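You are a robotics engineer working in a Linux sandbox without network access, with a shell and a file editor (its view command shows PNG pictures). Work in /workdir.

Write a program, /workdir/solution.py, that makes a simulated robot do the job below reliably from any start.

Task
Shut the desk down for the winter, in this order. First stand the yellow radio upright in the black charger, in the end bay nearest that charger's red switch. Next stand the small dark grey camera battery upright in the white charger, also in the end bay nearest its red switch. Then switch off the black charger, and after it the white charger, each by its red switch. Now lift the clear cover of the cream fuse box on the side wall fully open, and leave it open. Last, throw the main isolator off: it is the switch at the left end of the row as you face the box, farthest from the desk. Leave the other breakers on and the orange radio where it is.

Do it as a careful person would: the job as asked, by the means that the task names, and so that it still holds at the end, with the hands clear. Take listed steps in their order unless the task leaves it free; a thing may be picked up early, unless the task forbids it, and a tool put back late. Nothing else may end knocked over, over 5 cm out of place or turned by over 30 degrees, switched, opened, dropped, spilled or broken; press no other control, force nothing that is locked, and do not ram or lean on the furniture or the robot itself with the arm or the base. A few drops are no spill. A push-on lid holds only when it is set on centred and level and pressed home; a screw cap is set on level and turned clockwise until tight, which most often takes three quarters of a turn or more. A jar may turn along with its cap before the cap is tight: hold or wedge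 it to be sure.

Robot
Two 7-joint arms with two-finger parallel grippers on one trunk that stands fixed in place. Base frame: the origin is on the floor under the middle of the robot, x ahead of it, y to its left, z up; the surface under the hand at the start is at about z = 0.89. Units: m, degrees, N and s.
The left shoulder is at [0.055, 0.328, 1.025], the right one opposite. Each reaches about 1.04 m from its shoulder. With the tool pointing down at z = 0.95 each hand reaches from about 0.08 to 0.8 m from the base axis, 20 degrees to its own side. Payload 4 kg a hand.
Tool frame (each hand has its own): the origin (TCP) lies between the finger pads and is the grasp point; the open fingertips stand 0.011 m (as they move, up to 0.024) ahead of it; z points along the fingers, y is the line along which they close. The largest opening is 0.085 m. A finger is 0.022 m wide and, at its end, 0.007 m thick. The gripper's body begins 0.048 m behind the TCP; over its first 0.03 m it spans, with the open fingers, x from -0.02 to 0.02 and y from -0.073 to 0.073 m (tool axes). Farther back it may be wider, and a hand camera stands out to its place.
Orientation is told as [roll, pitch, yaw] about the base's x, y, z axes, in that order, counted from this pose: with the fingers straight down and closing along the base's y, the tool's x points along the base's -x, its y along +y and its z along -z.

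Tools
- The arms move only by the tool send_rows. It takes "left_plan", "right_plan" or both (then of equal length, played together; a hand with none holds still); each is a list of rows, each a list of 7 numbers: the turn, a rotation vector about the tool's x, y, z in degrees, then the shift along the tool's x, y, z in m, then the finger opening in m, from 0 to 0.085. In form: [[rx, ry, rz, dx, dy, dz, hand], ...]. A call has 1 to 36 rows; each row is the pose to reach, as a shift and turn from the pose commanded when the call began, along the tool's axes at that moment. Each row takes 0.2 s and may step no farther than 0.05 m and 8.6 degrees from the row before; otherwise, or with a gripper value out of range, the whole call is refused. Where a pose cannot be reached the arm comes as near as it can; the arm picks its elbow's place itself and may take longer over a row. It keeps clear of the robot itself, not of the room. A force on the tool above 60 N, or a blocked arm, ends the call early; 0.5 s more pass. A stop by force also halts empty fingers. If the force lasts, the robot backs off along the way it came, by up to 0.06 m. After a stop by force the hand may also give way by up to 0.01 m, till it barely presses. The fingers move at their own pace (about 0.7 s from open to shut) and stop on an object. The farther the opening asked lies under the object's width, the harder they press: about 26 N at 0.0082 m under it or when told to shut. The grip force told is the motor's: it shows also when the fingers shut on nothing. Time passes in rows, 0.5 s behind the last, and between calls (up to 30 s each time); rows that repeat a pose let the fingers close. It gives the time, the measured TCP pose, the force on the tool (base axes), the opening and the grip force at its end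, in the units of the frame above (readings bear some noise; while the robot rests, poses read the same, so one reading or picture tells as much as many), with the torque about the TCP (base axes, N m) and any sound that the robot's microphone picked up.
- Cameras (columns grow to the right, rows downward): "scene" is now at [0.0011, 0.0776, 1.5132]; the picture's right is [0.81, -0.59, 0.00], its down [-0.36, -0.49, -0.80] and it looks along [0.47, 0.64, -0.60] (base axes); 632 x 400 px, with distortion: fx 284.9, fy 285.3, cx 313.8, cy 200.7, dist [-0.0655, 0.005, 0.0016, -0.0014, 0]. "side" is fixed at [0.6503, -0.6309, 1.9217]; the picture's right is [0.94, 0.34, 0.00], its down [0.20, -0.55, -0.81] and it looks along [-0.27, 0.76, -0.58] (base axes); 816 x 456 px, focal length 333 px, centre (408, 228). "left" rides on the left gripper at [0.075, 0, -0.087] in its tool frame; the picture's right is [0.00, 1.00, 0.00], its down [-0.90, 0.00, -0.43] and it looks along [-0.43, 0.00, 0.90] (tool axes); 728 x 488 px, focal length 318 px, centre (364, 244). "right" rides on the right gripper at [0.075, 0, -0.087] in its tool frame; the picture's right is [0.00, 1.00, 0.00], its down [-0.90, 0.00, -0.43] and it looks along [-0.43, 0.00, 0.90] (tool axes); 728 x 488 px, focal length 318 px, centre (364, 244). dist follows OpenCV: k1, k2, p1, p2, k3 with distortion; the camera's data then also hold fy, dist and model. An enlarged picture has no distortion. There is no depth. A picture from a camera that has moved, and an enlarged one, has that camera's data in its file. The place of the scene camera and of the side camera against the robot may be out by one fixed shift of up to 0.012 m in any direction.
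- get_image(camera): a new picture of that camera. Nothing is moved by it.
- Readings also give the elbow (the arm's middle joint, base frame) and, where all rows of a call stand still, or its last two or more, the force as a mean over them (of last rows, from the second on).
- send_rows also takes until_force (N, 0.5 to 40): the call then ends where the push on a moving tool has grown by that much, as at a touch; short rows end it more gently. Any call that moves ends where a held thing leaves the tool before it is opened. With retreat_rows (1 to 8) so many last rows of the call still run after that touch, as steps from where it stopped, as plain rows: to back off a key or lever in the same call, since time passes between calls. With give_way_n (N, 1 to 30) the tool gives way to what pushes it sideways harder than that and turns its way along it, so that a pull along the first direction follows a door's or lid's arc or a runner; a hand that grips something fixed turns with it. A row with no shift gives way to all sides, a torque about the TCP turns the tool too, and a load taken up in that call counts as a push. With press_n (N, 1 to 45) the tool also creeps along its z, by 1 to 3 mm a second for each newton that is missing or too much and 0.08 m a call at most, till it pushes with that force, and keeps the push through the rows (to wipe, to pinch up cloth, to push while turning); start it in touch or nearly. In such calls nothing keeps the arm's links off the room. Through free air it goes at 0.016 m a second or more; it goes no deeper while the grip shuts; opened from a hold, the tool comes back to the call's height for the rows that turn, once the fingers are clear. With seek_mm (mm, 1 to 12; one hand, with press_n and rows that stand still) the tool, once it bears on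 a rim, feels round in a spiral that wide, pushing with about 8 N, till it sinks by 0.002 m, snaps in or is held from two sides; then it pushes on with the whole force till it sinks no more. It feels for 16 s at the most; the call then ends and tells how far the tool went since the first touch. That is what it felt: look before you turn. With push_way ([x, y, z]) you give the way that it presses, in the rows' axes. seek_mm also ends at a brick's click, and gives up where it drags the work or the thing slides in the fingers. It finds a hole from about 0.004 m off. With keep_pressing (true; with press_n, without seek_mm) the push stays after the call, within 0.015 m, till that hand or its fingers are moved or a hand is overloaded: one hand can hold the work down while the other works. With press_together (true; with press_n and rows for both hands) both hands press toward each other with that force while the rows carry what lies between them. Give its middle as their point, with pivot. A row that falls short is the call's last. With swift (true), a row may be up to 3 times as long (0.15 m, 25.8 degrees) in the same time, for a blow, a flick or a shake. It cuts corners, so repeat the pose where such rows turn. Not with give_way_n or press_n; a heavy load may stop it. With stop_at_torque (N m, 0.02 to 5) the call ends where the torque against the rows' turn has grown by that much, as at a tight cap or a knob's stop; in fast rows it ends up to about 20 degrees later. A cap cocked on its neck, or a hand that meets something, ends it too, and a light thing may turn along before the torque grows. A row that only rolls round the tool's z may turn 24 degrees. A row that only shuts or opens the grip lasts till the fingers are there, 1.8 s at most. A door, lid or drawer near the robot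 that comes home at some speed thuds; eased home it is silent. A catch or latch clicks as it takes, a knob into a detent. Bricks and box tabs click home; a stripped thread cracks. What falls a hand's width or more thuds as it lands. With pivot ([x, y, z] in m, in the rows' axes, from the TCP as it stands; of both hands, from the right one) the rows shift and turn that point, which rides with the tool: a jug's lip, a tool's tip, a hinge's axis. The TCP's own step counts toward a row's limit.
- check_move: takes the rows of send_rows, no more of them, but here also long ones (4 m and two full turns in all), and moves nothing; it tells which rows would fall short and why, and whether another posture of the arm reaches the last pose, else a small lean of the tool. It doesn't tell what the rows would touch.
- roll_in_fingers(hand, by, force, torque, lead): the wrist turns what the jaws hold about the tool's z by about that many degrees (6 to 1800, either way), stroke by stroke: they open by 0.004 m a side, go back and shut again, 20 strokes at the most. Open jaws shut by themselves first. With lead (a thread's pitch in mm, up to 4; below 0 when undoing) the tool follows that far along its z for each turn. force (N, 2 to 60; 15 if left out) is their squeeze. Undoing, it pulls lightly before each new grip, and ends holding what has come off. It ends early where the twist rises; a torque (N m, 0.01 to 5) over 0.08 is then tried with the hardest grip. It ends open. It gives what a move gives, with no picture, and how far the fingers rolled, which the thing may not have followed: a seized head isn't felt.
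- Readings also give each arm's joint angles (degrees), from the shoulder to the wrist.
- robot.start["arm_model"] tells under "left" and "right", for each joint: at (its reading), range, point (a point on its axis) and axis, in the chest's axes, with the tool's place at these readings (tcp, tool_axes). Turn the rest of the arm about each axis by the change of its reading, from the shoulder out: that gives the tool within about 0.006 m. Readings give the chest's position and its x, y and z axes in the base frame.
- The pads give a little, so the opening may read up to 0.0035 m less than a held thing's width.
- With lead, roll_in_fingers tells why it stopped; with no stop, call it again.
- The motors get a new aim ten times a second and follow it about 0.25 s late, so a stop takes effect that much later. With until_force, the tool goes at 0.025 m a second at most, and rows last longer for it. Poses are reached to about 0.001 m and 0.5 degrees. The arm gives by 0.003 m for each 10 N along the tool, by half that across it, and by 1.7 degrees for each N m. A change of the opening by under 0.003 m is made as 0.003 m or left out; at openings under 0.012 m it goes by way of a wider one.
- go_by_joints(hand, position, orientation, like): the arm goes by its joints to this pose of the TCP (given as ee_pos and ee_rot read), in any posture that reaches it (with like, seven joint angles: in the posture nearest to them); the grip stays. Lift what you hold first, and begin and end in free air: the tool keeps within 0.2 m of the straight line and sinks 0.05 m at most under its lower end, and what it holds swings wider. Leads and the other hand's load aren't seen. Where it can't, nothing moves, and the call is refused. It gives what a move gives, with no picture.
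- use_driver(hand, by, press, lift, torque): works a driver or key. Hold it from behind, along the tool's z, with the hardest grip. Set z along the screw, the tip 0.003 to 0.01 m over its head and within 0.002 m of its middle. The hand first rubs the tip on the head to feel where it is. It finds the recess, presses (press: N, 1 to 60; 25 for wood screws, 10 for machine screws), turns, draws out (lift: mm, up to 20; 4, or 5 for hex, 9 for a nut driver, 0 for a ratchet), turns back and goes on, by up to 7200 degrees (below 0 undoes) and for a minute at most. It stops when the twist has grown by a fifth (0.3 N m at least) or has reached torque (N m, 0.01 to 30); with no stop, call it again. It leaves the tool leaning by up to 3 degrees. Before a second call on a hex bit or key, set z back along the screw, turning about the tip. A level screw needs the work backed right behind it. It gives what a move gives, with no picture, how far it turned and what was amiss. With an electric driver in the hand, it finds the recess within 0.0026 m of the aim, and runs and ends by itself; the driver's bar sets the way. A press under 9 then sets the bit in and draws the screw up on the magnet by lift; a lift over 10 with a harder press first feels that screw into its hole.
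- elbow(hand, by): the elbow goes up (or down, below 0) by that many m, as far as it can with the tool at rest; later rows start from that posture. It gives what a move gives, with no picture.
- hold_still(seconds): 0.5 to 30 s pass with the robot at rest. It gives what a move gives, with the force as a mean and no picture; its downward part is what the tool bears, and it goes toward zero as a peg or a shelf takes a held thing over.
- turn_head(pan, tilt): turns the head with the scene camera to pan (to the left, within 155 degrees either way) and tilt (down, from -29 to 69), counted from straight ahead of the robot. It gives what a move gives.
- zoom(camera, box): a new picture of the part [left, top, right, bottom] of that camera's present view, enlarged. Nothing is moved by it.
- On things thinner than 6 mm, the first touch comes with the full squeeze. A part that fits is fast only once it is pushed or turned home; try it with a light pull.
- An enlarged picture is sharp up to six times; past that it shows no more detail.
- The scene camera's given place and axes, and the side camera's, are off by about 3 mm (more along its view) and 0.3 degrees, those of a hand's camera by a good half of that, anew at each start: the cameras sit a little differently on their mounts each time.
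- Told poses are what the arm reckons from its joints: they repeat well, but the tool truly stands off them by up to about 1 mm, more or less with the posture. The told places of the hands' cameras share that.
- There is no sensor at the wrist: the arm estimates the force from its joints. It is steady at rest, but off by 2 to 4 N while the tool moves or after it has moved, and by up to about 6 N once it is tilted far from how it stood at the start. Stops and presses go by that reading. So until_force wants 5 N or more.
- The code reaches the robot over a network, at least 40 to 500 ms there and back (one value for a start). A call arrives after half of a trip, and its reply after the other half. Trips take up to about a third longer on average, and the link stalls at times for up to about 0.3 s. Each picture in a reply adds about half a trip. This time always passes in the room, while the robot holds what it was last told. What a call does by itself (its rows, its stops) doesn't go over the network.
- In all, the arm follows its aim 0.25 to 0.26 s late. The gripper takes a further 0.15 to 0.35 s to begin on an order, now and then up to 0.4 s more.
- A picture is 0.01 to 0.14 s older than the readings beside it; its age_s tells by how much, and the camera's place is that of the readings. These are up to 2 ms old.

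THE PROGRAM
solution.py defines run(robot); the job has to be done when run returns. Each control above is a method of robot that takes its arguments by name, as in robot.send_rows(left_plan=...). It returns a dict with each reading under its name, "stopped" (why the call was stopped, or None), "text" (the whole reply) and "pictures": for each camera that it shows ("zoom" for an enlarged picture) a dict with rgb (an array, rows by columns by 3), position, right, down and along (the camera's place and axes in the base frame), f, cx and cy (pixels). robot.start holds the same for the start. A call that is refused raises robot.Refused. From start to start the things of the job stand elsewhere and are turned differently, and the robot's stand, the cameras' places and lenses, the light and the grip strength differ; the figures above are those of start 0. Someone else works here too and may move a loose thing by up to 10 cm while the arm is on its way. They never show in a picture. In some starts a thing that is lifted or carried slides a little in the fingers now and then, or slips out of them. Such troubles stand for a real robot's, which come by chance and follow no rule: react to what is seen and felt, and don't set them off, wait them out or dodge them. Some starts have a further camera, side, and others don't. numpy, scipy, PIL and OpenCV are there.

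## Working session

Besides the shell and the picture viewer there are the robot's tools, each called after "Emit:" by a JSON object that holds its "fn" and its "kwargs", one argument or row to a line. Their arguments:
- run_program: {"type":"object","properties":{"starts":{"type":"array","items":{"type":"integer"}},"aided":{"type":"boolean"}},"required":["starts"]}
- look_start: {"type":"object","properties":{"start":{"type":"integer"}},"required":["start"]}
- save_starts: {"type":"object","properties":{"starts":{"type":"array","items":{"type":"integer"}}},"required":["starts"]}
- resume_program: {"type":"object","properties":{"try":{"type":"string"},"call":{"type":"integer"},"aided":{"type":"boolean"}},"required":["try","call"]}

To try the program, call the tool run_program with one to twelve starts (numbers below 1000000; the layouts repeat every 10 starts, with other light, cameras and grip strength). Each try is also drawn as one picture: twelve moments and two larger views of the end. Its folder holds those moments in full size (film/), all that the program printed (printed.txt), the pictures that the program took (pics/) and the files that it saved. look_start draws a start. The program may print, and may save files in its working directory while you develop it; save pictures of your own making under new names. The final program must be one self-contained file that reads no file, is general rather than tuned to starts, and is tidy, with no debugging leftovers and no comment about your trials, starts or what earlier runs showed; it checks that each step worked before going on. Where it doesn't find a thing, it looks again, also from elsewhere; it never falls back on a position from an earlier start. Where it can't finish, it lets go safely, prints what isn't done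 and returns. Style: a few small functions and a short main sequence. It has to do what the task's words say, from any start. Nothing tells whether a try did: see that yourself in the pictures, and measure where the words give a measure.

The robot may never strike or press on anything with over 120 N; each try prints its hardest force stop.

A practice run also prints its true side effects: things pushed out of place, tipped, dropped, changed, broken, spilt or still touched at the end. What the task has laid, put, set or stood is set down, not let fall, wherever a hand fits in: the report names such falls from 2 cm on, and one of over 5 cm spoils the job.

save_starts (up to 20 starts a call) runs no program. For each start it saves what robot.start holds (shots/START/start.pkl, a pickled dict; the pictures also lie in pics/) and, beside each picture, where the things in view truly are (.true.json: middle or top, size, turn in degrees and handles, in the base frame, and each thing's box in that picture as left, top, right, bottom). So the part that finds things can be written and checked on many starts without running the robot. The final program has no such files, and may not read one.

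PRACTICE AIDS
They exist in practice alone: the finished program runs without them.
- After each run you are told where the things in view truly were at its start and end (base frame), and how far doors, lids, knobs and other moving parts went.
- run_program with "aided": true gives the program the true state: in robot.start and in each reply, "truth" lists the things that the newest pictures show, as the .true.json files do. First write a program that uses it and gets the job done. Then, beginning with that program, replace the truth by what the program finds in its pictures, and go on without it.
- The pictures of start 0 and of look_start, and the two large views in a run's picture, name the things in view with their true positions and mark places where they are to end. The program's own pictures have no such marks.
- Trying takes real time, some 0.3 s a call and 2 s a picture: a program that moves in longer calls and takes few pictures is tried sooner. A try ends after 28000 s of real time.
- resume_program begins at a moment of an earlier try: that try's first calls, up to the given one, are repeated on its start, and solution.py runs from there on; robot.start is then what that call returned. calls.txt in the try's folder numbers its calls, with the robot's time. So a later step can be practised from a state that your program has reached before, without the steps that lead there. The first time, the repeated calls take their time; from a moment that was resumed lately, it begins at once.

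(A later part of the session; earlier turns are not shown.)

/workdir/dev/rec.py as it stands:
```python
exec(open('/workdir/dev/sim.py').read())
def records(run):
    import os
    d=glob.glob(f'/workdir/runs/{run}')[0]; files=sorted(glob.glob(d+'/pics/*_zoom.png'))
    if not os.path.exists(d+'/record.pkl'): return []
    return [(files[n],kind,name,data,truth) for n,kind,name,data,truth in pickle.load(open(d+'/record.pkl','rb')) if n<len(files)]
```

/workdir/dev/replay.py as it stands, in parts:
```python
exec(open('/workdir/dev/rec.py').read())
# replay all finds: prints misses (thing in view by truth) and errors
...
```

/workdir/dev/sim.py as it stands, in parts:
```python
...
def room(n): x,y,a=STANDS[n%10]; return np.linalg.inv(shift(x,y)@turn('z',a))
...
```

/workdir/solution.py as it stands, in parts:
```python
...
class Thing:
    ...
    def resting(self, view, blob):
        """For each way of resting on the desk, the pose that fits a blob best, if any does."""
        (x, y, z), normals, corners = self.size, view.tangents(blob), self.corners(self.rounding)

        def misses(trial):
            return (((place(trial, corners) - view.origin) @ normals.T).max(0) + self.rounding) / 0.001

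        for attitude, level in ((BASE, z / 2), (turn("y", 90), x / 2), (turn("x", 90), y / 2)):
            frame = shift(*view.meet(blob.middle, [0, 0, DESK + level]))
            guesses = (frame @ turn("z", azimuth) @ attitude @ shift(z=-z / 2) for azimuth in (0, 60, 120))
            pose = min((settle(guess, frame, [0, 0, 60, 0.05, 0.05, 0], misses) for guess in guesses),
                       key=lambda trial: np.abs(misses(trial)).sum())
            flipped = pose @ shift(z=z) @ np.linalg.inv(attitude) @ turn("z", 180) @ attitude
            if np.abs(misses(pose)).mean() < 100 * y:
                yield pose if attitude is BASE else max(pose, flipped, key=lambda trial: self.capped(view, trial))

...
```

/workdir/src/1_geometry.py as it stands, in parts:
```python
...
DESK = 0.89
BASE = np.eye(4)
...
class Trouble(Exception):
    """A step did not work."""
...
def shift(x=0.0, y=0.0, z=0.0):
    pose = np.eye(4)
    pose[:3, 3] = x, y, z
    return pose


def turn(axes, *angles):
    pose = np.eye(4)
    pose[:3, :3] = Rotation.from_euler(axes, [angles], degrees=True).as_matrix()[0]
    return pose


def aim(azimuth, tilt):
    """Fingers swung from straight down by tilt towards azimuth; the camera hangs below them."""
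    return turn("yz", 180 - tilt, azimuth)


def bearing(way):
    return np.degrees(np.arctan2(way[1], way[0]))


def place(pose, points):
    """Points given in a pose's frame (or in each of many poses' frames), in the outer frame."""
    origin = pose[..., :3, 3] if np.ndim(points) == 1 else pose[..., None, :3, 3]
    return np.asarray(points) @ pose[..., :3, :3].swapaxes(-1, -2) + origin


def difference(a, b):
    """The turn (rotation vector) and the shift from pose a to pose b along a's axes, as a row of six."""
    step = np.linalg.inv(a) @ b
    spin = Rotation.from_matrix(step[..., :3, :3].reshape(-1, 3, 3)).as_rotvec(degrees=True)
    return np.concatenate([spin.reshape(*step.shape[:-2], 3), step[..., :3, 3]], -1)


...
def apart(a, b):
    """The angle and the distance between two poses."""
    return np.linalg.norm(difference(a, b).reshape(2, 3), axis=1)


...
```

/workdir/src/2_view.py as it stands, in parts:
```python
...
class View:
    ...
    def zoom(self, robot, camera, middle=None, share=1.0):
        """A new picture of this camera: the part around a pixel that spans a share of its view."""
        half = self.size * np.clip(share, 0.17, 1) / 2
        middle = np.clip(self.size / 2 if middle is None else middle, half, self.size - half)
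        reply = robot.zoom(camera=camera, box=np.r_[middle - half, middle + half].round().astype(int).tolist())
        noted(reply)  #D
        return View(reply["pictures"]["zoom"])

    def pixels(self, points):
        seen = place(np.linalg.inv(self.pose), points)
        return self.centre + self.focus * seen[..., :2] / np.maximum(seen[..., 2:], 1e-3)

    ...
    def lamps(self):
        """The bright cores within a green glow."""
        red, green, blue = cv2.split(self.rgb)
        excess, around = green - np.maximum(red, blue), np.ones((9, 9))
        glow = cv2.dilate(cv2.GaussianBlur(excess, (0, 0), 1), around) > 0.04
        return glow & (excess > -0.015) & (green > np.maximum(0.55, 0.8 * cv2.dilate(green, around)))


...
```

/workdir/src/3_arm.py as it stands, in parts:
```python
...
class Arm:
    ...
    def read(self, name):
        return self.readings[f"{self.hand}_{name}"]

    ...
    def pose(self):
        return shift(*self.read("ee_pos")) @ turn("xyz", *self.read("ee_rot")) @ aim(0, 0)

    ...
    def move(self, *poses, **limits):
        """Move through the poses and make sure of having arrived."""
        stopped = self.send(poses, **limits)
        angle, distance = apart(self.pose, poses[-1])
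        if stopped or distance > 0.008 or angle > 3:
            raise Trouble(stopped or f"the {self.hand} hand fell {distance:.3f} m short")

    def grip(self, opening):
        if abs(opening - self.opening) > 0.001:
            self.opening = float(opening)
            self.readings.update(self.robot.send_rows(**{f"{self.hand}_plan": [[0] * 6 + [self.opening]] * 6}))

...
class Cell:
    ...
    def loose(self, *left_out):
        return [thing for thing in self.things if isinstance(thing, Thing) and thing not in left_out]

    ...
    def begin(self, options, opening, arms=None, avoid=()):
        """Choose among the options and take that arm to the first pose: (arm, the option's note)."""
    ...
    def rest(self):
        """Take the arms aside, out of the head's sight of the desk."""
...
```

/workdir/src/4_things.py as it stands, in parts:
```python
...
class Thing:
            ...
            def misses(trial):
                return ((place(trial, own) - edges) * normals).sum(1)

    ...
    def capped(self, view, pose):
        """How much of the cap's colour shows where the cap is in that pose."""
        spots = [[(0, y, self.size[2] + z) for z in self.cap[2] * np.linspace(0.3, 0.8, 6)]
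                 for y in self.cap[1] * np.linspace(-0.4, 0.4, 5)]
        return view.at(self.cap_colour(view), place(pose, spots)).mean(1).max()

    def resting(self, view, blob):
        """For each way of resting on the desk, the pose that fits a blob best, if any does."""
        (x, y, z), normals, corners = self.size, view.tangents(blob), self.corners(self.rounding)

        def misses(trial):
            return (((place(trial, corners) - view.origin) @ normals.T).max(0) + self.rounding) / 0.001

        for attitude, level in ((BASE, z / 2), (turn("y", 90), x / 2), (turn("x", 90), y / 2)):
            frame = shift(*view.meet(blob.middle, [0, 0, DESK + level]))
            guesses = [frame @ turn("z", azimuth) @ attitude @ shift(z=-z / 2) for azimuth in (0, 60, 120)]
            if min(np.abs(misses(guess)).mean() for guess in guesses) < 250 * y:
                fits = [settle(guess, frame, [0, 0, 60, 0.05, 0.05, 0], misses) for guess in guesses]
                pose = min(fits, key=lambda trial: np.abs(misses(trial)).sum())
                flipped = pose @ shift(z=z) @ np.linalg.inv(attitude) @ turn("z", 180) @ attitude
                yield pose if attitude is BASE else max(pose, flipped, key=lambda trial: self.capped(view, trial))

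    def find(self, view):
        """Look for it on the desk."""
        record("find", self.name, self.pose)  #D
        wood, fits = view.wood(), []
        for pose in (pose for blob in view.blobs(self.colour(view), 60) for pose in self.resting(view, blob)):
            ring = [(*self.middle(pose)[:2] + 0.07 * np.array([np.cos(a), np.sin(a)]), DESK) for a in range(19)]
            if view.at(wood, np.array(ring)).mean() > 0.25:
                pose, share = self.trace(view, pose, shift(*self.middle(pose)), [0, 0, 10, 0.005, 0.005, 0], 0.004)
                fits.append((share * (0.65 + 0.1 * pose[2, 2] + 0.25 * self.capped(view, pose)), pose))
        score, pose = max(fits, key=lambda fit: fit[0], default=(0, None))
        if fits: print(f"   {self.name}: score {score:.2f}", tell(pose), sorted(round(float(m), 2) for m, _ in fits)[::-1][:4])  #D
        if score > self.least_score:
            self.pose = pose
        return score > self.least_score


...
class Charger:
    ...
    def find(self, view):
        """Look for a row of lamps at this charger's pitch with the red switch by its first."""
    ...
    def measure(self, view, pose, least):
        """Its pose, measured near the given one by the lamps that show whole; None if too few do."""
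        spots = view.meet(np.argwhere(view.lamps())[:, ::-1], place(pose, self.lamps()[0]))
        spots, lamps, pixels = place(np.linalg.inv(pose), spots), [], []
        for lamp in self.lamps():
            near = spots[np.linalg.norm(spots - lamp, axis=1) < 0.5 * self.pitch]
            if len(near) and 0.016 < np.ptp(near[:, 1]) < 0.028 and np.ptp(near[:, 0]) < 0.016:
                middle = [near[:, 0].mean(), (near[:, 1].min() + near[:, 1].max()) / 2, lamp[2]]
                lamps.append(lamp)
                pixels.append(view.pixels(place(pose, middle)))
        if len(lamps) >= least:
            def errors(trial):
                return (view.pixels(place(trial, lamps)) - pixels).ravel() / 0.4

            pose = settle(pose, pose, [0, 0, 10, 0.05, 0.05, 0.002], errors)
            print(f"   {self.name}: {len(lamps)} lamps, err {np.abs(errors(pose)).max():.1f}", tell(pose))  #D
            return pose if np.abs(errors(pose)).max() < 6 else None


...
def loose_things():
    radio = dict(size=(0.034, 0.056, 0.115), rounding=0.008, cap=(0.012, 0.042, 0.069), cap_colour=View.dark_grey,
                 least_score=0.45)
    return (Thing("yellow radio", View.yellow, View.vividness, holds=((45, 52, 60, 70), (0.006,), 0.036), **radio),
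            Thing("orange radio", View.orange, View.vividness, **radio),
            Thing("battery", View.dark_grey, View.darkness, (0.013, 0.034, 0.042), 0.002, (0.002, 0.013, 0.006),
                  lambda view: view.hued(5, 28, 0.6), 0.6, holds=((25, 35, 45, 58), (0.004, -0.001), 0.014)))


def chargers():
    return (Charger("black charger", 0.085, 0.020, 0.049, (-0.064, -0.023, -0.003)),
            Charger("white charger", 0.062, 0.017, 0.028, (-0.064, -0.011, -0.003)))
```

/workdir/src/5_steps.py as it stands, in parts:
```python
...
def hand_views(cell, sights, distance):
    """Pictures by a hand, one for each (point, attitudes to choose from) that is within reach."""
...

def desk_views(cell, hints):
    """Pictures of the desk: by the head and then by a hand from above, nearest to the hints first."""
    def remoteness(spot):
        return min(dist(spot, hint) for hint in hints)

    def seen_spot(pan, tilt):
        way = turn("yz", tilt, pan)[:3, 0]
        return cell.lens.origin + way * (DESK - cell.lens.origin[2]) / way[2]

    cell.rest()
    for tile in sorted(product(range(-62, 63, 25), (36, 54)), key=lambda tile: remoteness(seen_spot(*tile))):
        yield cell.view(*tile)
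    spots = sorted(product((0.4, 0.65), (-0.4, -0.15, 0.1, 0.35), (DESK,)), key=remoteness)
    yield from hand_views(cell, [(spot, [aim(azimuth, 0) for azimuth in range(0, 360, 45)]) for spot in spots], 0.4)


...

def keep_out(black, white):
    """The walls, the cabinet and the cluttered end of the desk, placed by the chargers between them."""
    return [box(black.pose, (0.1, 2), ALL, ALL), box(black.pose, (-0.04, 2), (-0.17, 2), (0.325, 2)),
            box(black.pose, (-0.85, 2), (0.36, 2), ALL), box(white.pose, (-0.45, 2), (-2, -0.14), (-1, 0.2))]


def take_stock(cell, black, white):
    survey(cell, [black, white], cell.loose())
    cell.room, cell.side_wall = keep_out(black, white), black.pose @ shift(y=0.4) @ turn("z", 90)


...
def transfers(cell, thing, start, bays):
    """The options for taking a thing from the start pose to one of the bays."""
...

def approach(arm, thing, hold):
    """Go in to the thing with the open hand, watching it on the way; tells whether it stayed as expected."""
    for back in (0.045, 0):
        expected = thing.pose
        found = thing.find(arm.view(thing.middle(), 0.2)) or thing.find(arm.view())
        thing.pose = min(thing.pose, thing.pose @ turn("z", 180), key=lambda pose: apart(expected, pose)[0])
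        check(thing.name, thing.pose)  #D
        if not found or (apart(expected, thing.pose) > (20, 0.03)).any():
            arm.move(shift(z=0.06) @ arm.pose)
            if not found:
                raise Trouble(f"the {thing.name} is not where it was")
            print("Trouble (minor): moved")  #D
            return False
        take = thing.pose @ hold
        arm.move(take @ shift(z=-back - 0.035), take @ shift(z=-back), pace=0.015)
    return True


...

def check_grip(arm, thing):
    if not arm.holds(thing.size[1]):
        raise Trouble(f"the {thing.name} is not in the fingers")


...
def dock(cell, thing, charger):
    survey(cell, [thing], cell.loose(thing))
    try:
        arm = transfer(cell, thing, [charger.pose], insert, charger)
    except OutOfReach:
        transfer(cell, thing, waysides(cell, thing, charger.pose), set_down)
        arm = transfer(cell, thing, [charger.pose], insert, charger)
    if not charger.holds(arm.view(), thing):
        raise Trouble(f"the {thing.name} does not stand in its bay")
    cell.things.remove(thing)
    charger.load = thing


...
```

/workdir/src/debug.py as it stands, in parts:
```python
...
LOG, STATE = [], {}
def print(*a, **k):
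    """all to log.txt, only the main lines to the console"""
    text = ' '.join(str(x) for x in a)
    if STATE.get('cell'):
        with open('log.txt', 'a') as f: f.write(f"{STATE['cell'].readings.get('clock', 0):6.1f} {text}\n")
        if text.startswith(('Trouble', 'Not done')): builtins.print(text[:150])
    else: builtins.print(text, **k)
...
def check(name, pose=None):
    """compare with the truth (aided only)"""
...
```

View /workdir/v/a.png

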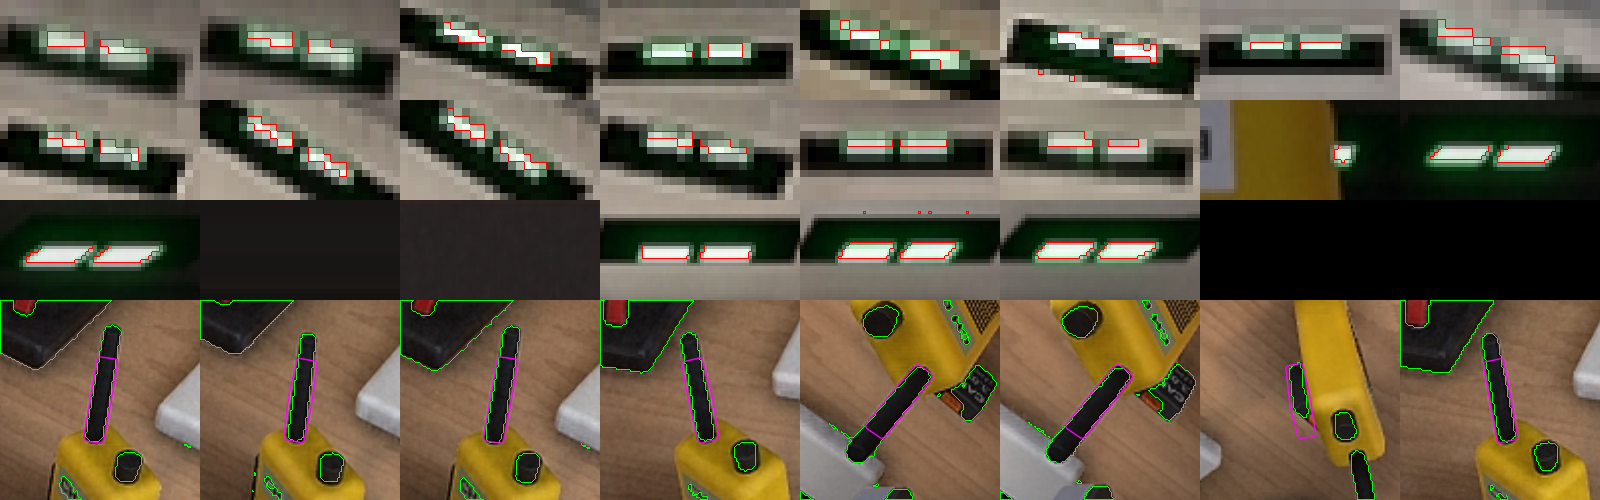

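```bash
cd /workdir; python3 - <<'EOF'
p='/workdir/src/2_view.py'; s=open(p).read()
s=s.replace('''        excess, around = green - np.maximum(red, blue), np.ones((9, 9))
        glow = cv2.dilate(cv2.GaussianBlur(excess, (0, 0), 1), around) > 0.04
        return glow & (excess > -0.015) & (green > np.maximum(0.55, 0.8 * cv2.dilate(green, around)))
''','''        excess = green - np.maximum(red, blue)
        glow = cv2.GaussianBlur(excess.clip(0), (0, 0), 2) > 0.017
        return glow & (excess > -0.015) & (green > np.maximum(0.55, 0.8 * cv2.dilate(green, np.ones((21, 21)))))
''')
open(p,'w').write(s)
p='/workdir/src/4_things.py'; s=open(p).read()
s=s.replace('''                yield pose if attitude is BASE else''','''                if np.abs(misses(pose)).mean() < 100 * y:
                    yield pose if attitude is BASE else''')
s=s.replace("(0.65 + 0.1 * pose[2, 2] + 0.25 * self.capped(view, pose))","(0.5 + 0.1 * pose[2, 2] + 0.4 * self.capped(view, pose))")
s=s.replace("least_score=0.45","least_score=0.35")
s=s.replace('''            if len(near) and 0.016 < np.ptp(near[:, 1]) < 0.028 and np.ptp(near[:, 0]) < 0.016:
                middle = [near[:, 0].mean(), (near[:, 1].min() + near[:, 1].max()) / 2, lamp[2]]
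                lamps.append(lamp)
                pixels.append(view.pixels(place(pose, middle)))
''','''            if len(near) > 3 and 0.0052 < near[:, 1].std() < 0.009 and near[:, 0].std() < 0.004:
                lamps.append(lamp)
                pixels.append(view.pixels(place(pose, near.mean(0))))
                STATE.setdefault("stds", []).append((near[:, 1].std(), near[:, 0].std(), dist(view.origin, pose[:3, 3])))  #D
''')
open(p,'w').write(s)

p='/workdir/src/5_steps.py'; s=open(p).read()
i=s.index('def desk_views'); j=s.index('def keep_out')
s=s[:i]+'''def head_views(cell, hints):
    """Pictures of the desk by the head, nearest to the hints first."""
    def remoteness(tile):
        way = turn("yz", tile[1], tile[0])[:3, 0]
        return min(dist(cell.lens.origin + way * (DESK - cell.lens.origin[2]) / way[2], hint) for hint in hints)

    cell.rest()
    for pan, tilt in sorted(product(range(-62, 63, 25), (36, 54)), key=remoteness):
        yield cell.view(pan, tilt)


def overhead_views(cell, hints):
    """Pictures of the desk by a hand, from above and from sides that the head does not see."""
    sights = [((*hint[:2], DESK), [aim(bearing(hint) + side * angle, 0) for angle in (135, 100, 170, 60)])
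              for hint in hints for side in (1, -1)]
    return hand_views(cell, sights, 0.4)


def survey(cell, needed, sweeps=(head_views, overhead_views)):
    """Find the needed things afresh, and keep track of the other loose ones."""
    missing = [*needed, *cell.loose(*needed)]
    hints = [thing.pose[:3, 3] for thing in missing if thing.pose is not None] or [(0.6, 0, DESK)]
    for sweep in sweeps:
        for view in sweep(cell, hints):
            missing = [thing for thing in missing if not thing.find(view)]
            if not any(thing in needed or thing.pose is None for thing in missing):
                return
        hints = [thing.pose[:3, 3] for thing in (*missing, *cell.things) if thing.pose is not None][:4] or hints
    if missing[0] in needed:
        raise Trouble(f"the {missing[0].name} is nowhere to be seen")


'''+s[j:]
s=s.replace("survey(cell, [black, white], cell.loose())","survey(cell, [black, white], [head_views])\n    survey(cell, [black, white], [overhead_views])  #X").replace("survey(cell, [black, white], [head_views])\n    survey(cell, [black, white], [overhead_views])  #X","survey(cell, [black, white])")
s=s.replace("survey(cell, [thing], cell.loose(thing))","survey(cell, [thing])")
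i=s.index('def approach'); j=s.index('def check_grip')
s=s[:i]+'''def approach(cell, arm, thing, hold):
    """Go in to the thing with the open hand, watching it on the way; tells whether it stayed as expected."""
    for back in (0.045, 0):
        expected = thing.pose
        found = thing.find(arm.view(thing.middle(), 0.2)) or thing.find(arm.view())
        thing.pose = min(thing.pose, thing.pose @ turn("z", 180), key=lambda pose: apart(expected, pose)[0])
        check(thing.name, thing.pose)  #D
        if not found or (apart(expected, thing.pose) > (20, 0.03)).any():
            print("Trouble (minor):", "moved" if found else "not found", thing.name)  #D
            arm.move(shift(z=0.06) @ arm.pose)
            if not found:
                survey(cell, [thing], (overhead_views, head_views))
            return False
        take = thing.pose @ hold
        arm.move(take @ shift(z=-back - 0.035), take @ shift(z=-back), pace=0.015)
    return True


def pick_up(cell, thing, bays):
    """Take the thing in a hold that suits one of the bays: (arm, plan)."""
    for _ in range(3):
        arm, plan = cell.begin(transfers(cell, thing, thing.pose, bays), thing.size[1] + 0.029)
        if approach(cell, arm, thing, plan.hold):
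            arm.grip(thing.size[1] - 0.012)
            return arm, plan
    raise Trouble(f"the {thing.name} is not where it was")


'''+s[j:]
open(p,'w').write(s)
EOF
cat > dev/t11.py <<'EOF'
exec(open('/workdir/dev/rec.py').read())
black,white=chargers()
for f in sorted(glob.glob('/workdir/runs/011*/pics/*zoom.png')+glob.glob('/workdir/runs/013_start4[12]/pics/0[012]*zoom.png')):
    v=pic(f); n=int(f.split('start')[1][:2])
    for ch,y in((black,.443),(white,.077)):
        P=room(n)@shift(.698,y,.915); px=v.pixels(place(P,ch.lamps()))
        with contextlib.redirect_stdout(io.StringIO()): ok=ch.find(v)
        inside=(px>12).all() and (px<v.size-12).all()
        if ok or inside: print(n,ch.name[0],'MISS'+f[-12:-9] if not ok else f'{dist(ch.pose[:3,3],P[:3,3])*1000:.0f},{difference(P,ch.pose)[2]:.1f}',end=' | ')
print(); print(np.percentile(STATE.pop('stds'),(0,5,50,95,100),axis=0))
for f,ch,P in(('/workdir/runs/012_start40/pics/055_zoom.png',black,shift(.698,.443,.915)),('/workdir/runs/012_start40/pics/087_left.png',white,shift(.698,.077,.915))):
    ch.measure(pic(f),P,2)
print(np.array(STATE['stds']))
EOF
python3 dev/t11.py; python3 dev/replay.py '013_start44'
```

```text
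30 b 10,-0.5 | 30 w 9,-0.3 | 30 b 7,-0.5 | 30 w 6,-0.5 | 31 b 17,0.0 | 31 w 15,-0.4 | 31 w 16,0.5 | 32 w 9,0.2 | 32 b 6,-0.1 | 33 b 9,0.1 | 33 w 12,0.3 | 33 b 7,0.0 | 33 w MISS028 | 34 b 8,0.2 | 34 w 9,0.2 | 34 b 10,-0.1 | 35 b 1,-0.1 | 35 w 2,-0.1 | 35 b 4,-0.4 | 35 w 4,-0.1 | 36 b 5,0.2 | 36 b 4,-0.3 | 36 w 4,0.0 | 37 b 10,0.4 | 37 w 9,0.1 | 37 w 5,0.6 | 38 w 4,-0.2 | 38 b 8,-0.0 | 38 w 10,-0.4 | 38 w 11,-0.7 | 38 w 5,-0.5 | 39 b 2,-0.0 | 39 w 5,-0.5 | 41 b 20,-0.4 | 41 w MISS026 | 42 w 5,0.0 | 42 b 8,-0.2 | 42 w 3,0.0 | 42 b 8,-0.2 | 42 w 3,-0.0 | 
[[0.0052 0.     0.8581]
 [0.0057 0.     0.8917]
 [0.0065 0.001  1.0506]
 [0.007  0.0014 1.1787]
 [0.0075 0.0016 1.2981]]
   black charger: 2 lamps, err 0.0 [0.6999 0.4440 0.9148] yaw 89.9 tilt 0.0
   white charger: 3 lamps, err 0.0 [0.6982 0.0765 0.9154] yaw 89.8 tilt 0.0
[[0.0065 0.0013 0.2538]
 [0.0067 0.0014 0.2538]
 [0.0066 0.0011 0.2382]
 [0.0066 0.0015 0.2382]
 [0.0066 0.0014 0.2382]]
yellow radio head 6 ok; min score [0.84 0.84 0.86] max none 0 err rms [5.3 0.6 0. ] yaw max 3.2
yellow radio hand 15 ok; min score [0.63 0.65 0.68] max none 0 err rms [3.2 0.6 0. ] yaw max 1.9
     orange radio head 013_44/024 FALSE 0.93; 013_44/049 FALSE 0.93; 013_44/093 FALSE 0.91; 013_44/137 FALSE 0.91; 013_44/177 FALSE 0.93; 013_44/216 FALSE 0.9 6
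     battery head 013_44/010 miss 0; 013_44/012 miss 0; 013_44/019 miss 0.36; 013_44/024 miss 0; 013_44/045 miss 0; 013_44/047 miss 0.33; 013_44/049 miss 0; 013_44/054 miss 0.16; 013_44/088 miss 0; 013_44/091 miss 0.38; 013_44/093 miss 0; 013_44/097 miss 0; 013_44/133 miss 0; 013_44/135 miss 0.41 24
     battery hand 013_44/031 miss 0; 013_44/034 miss 0.21; 013_44/037 miss 0; 013_44/069 miss 0; 013_44/071 miss 0; 013_44/074 miss 0.33; 013_44/111 miss 0.38; 013_44/113 miss 0; 013_44/117 miss 0.18; 013_44/154 miss 0.31; 013_44/157 miss 0; 013_44/159 miss 0.24; 013_44/194 miss 0.34; 013_44/196 miss 0 18
```

```bash
cd /workdir; ls; cat build.sh; wc -l src/*; cat src/1_geometry.py src/2_view.py
```

```text
__pycache__
build.sh
dev
mont.py
pics
runs
shots
solution.py
src
src_old
start0
summ.py
v
#!/bin/bash
# build.sh        -> debug build;  build.sh final -> clean build;  build.sh x.py -> debug build + x.py
cd /workdir/src
if [ "$1" = final ]; then cat [0-9]_*.py | grep -v '#D$' > ../solution.py; else cat [0-9]_*.py debug.py "$@" > ../solution.py; fi
python3 -m py_compile ../solution.py
  103 src/1_geometry.py
  117 src/2_view.py
  254 src/3_arm.py
  239 src/4_things.py
  370 src/5_steps.py
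   41 src/debug.py
   18 src/t_gbj.py
   38 src/t_phys.py
   29 src/t_survey.py
   24 src/t_tog.py
 1233 total
"""Shut the desk down: dock the radio and the battery, switch both chargers off,
open the fuse box and throw its main isolator.

Poses are 4x4 matrices in the base frame; lengths are in m, angles in degrees (joints in rad).
"""
from collections import namedtuple
from contextlib import suppress
from dataclasses import dataclass
from itertools import product
from math import dist

import cv2
import numpy as np
from scipy.ndimage import map_coordinates
from scipy.optimize import least_squares
from scipy.spatial.transform import Rotation

DESK = 0.89
BASE = np.eye(4)
ALL = (-3, 3)


class Trouble(Exception):
    """A step did not work."""


class OutOfReach(Trouble):
    """No arm can make the move."""


# ---------------------------------------------------------------- geometry

def shift(x=0.0, y=0.0, z=0.0):
    pose = np.eye(4)
    pose[:3, 3] = x, y, z
    return pose


def turn(axes, *angles):
    pose = np.eye(4)
    pose[:3, :3] = Rotation.from_euler(axes, [angles], degrees=True).as_matrix()[0]
    return pose


def aim(azimuth, tilt):
    """Fingers swung from straight down by tilt towards azimuth; the camera hangs below them."""
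    return turn("yz", 180 - tilt, azimuth)


def bearing(way):
    return np.degrees(np.arctan2(way[1], way[0]))


def place(pose, points):
    """Points given in a pose's frame (or in each of many poses' frames), in the outer frame."""
    origin = pose[..., :3, 3] if np.ndim(points) == 1 else pose[..., None, :3, 3]
    return np.asarray(points) @ pose[..., :3, :3].swapaxes(-1, -2) + origin


def difference(a, b):
    """The turn (rotation vector) and the shift from pose a to pose b along a's axes, as a row of six."""
    step = np.linalg.inv(a) @ b
    spin = Rotation.from_matrix(step[..., :3, :3].reshape(-1, 3, 3)).as_rotvec(degrees=True)
    return np.concatenate([spin.reshape(*step.shape[:-2], 3), step[..., :3, 3]], -1)


def moved(pose, rows):
    """The pose after such a row (or after each of many)."""
    step = np.zeros((*rows.shape[:-1], 4, 4)) + np.eye(4)
    spin = Rotation.from_rotvec(rows[..., :3].reshape(-1, 3), degrees=True)
    step[..., :3, :3], step[..., :3, 3] = spin.as_matrix().reshape(*rows.shape[:-1], 3, 3), rows[..., 3:]
    return pose @ step


def apart(a, b):
    """The angle and the distance between two poses."""
    return np.linalg.norm(difference(a, b).reshape(2, 3), axis=1)


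def through(poses, steps):
    """Poses at even steps along the straight lines that join the given ones, the first left out."""
    poses = np.asarray(poses)
    starts, ends = poses[..., :-1, None, :, :], poses[..., 1:, None, :, :]
    path = moved(starts, difference(starts, ends) * np.linspace(0, 1, steps + 1)[1:, None])
    return path.reshape(*poses.shape[:-3], -1, 4, 4)


def box(pose, xs, ys, zs):
    """A box given by its spans in a pose's frame, as (middle pose, half sizes)."""
    low, high = np.transpose([xs, ys, zs])
    return pose @ shift(*(low + high) / 2), (high - low) / 2


def gap(centres, radii, boxes):
    """The least distance from each set of balls to the boxes."""
    points = centres.reshape(-1, 3).T
    least = np.ones(points.shape[1])
    for pose, half in boxes:
        out = (np.abs(pose[:3, :3].T @ (points - pose[:3, 3:])) - half[:, None]).clip(0)
        least = np.minimum(least, np.einsum("ij,ij->j", out, out))
    return (np.sqrt(least).reshape(centres.shape[:-1]) - radii).min(-1)


# ---------------------------------------------------------------- pictures

Blob = namedtuple("Blob", "pixels middle")


class View:
    """One picture: its colours, and where its pixels look."""

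    def __init__(self, picture):
        self.rgb = picture["rgb"].astype(np.float32) / 255
        self.hue, self.saturation, self.value = cv2.split(
            cv2.cvtColor(cv2.GaussianBlur(self.rgb, (0, 0), 0.7), cv2.COLOR_RGB2HSV))
        self.pose = shift(*picture["position"])
        self.pose[:3, :3] = np.transpose([picture[axis] for axis in ("right", "down", "along")])
        self.origin, self.size = self.pose[:3, 3], np.array(self.rgb.shape[1::-1])
        self.focus, self.centre = picture["f"], np.array([picture["cx"], picture["cy"]]) - 0.5

    def zoom(self, robot, camera, middle=None, share=1.0):
        """A new picture of this camera: the part around a pixel that spans a share of its view."""
        half = self.size * np.clip(share, 0.17, 1) / 2
        middle = np.clip(self.size / 2 if middle is None else middle, half, self.size - half)
        reply = robot.zoom(camera=camera, box=np.r_[middle - half, middle + half].round().astype(int).tolist())
        noted(reply)  #D
        return View(reply["pictures"]["zoom"])

    def pixels(self, points):
        seen = place(np.linalg.inv(self.pose), points)
        return self.centre + self.focus * seen[..., :2] / np.maximum(seen[..., 2:], 1e-3)

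    def rays(self, pixels):
        rays = np.insert((pixels - self.centre) / self.focus, 2, 1, axis=-1) @ self.pose[:3, :3].T
        return rays / np.linalg.norm(rays, axis=-1, keepdims=True)

    def meet(self, pixels, point, normal=(0, 0, 1)):
        """Where the pixels' rays meet the plane through a point."""
        rays = self.rays(pixels)
        return self.origin + rays * (np.dot(point - self.origin, normal) / (rays @ normal))[..., None]

    def at(self, image, points):
        """An image's values where the points show; zero outside it."""
        return map_coordinates(image.astype(np.float32), np.moveaxis(self.pixels(points), -1, 0)[::-1], order=1)

    def blobs(self, mask, least):
        """The mask's patches that show whole and have at least so many pixels, the largest first."""
        mask = cv2.morphologyEx(mask.astype(np.uint8), cv2.MORPH_CLOSE, np.ones((3, 3)))
        _, labels, stats, middles = cv2.connectedComponentsWithStats(mask)
        found = []
        for k in 1 + np.argsort(-stats[1:, 4])[:60]:
            if stats[k, 4] >= least:
                pixels = np.argwhere(labels == k)[:, ::-1]
                if pixels.min() > 0 and (pixels < self.size - 1).all():
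                    found.append(Blob(pixels, middles[k]))
        return found

    def tangents(self, blob):
        """Outward normals of planes through the camera that touch a blob all round."""
        angles = np.linspace(0, 2 * np.pi, 48, endpoint=False)
        ways = np.c_[np.cos(angles), np.sin(angles)]
        reach = ((blob.pixels - self.centre) @ ways.T).max(0) + 0.9
        normals = np.c_[ways, -reach / self.focus] @ self.pose[:3, :3].T
        return normals / np.linalg.norm(normals, axis=1, keepdims=True)

    def hued(self, low, high, saturation):
        return ((self.hue - low) % 360 < high - low) & (self.saturation > saturation) & (self.value > 0.1)

    def yellow(self):
        return self.hued(32, 65, 0.72)

    def orange(self):
        return self.hued(13, 30, 0.74)

    def wood(self):
        return self.hued(15, 38, 0.25) & (self.saturation < 0.72)

    def dark_grey(self):
        """Darker and less coloured than the wood."""
        wood = self.wood() & (self.value > np.median(self.value) / 2)
        value, chroma = (part / (part[wood].mean() if wood.any() else 1e-3)
                         for part in (self.value + 0.01, self.value * self.saturation + 0.01))
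        return (value < 0.65) & (chroma < 0.5) & (value + chroma < 1)

    def darkness(self):
        return 1 - np.log(self.value + 0.03)

    def vividness(self):
        return 1 + 1.5 * self.value * self.saturation / (self.value + 0.1)

    def reddish(self):
        """Redder than what is around it, as a red thing is even behind tinted plastic."""
        red, green, blue = cv2.split(cv2.GaussianBlur(self.rgb, (0, 0), 1) + 0.02)
        redness = (128 + 120 * (red - green) / (red + green)).astype(np.uint8)
        return (redness > cv2.medianBlur(redness, 101) + 9.0) & (red - green > 1.5 * (green - blue))

    def lamps(self):
        """The bright cores within a green glow."""
        red, green, blue = cv2.split(self.rgb)
        excess = green - np.maximum(red, blue)
        glow = cv2.GaussianBlur(excess.clip(0), (0, 0), 2) > 0.017
        return glow & (excess > -0.015) & (green > np.maximum(0.55, 0.8 * cv2.dilate(green, np.ones((21, 21)))))


def settle(pose, frame, spreads, errors):
    """The pose moved, within about the spreads along a frame's axes, to where its errors are least."""
    rest = np.linalg.inv(frame) @ pose
    free = np.diag(spreads)[np.nonzero(spreads)]
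    fit = least_squares(lambda x: np.r_[errors(moved(frame, x @ free) @ rest), x], np.zeros(len(free)),
                        loss="soft_l1", max_nfev=25)
    return moved(frame, fit.x @ free) @ rest


def crossing(origins, rays):
    """The point nearest to the rays, and by how much the worst one misses it."""
    across = np.eye(3) - np.einsum("ni,nj->nij", rays, rays)
    point = np.linalg.solve(across.sum(0), np.einsum("nij,nj->i", across, origins))
    return point, np.linalg.norm(np.cross(point - origins, rays), axis=1).max()
```

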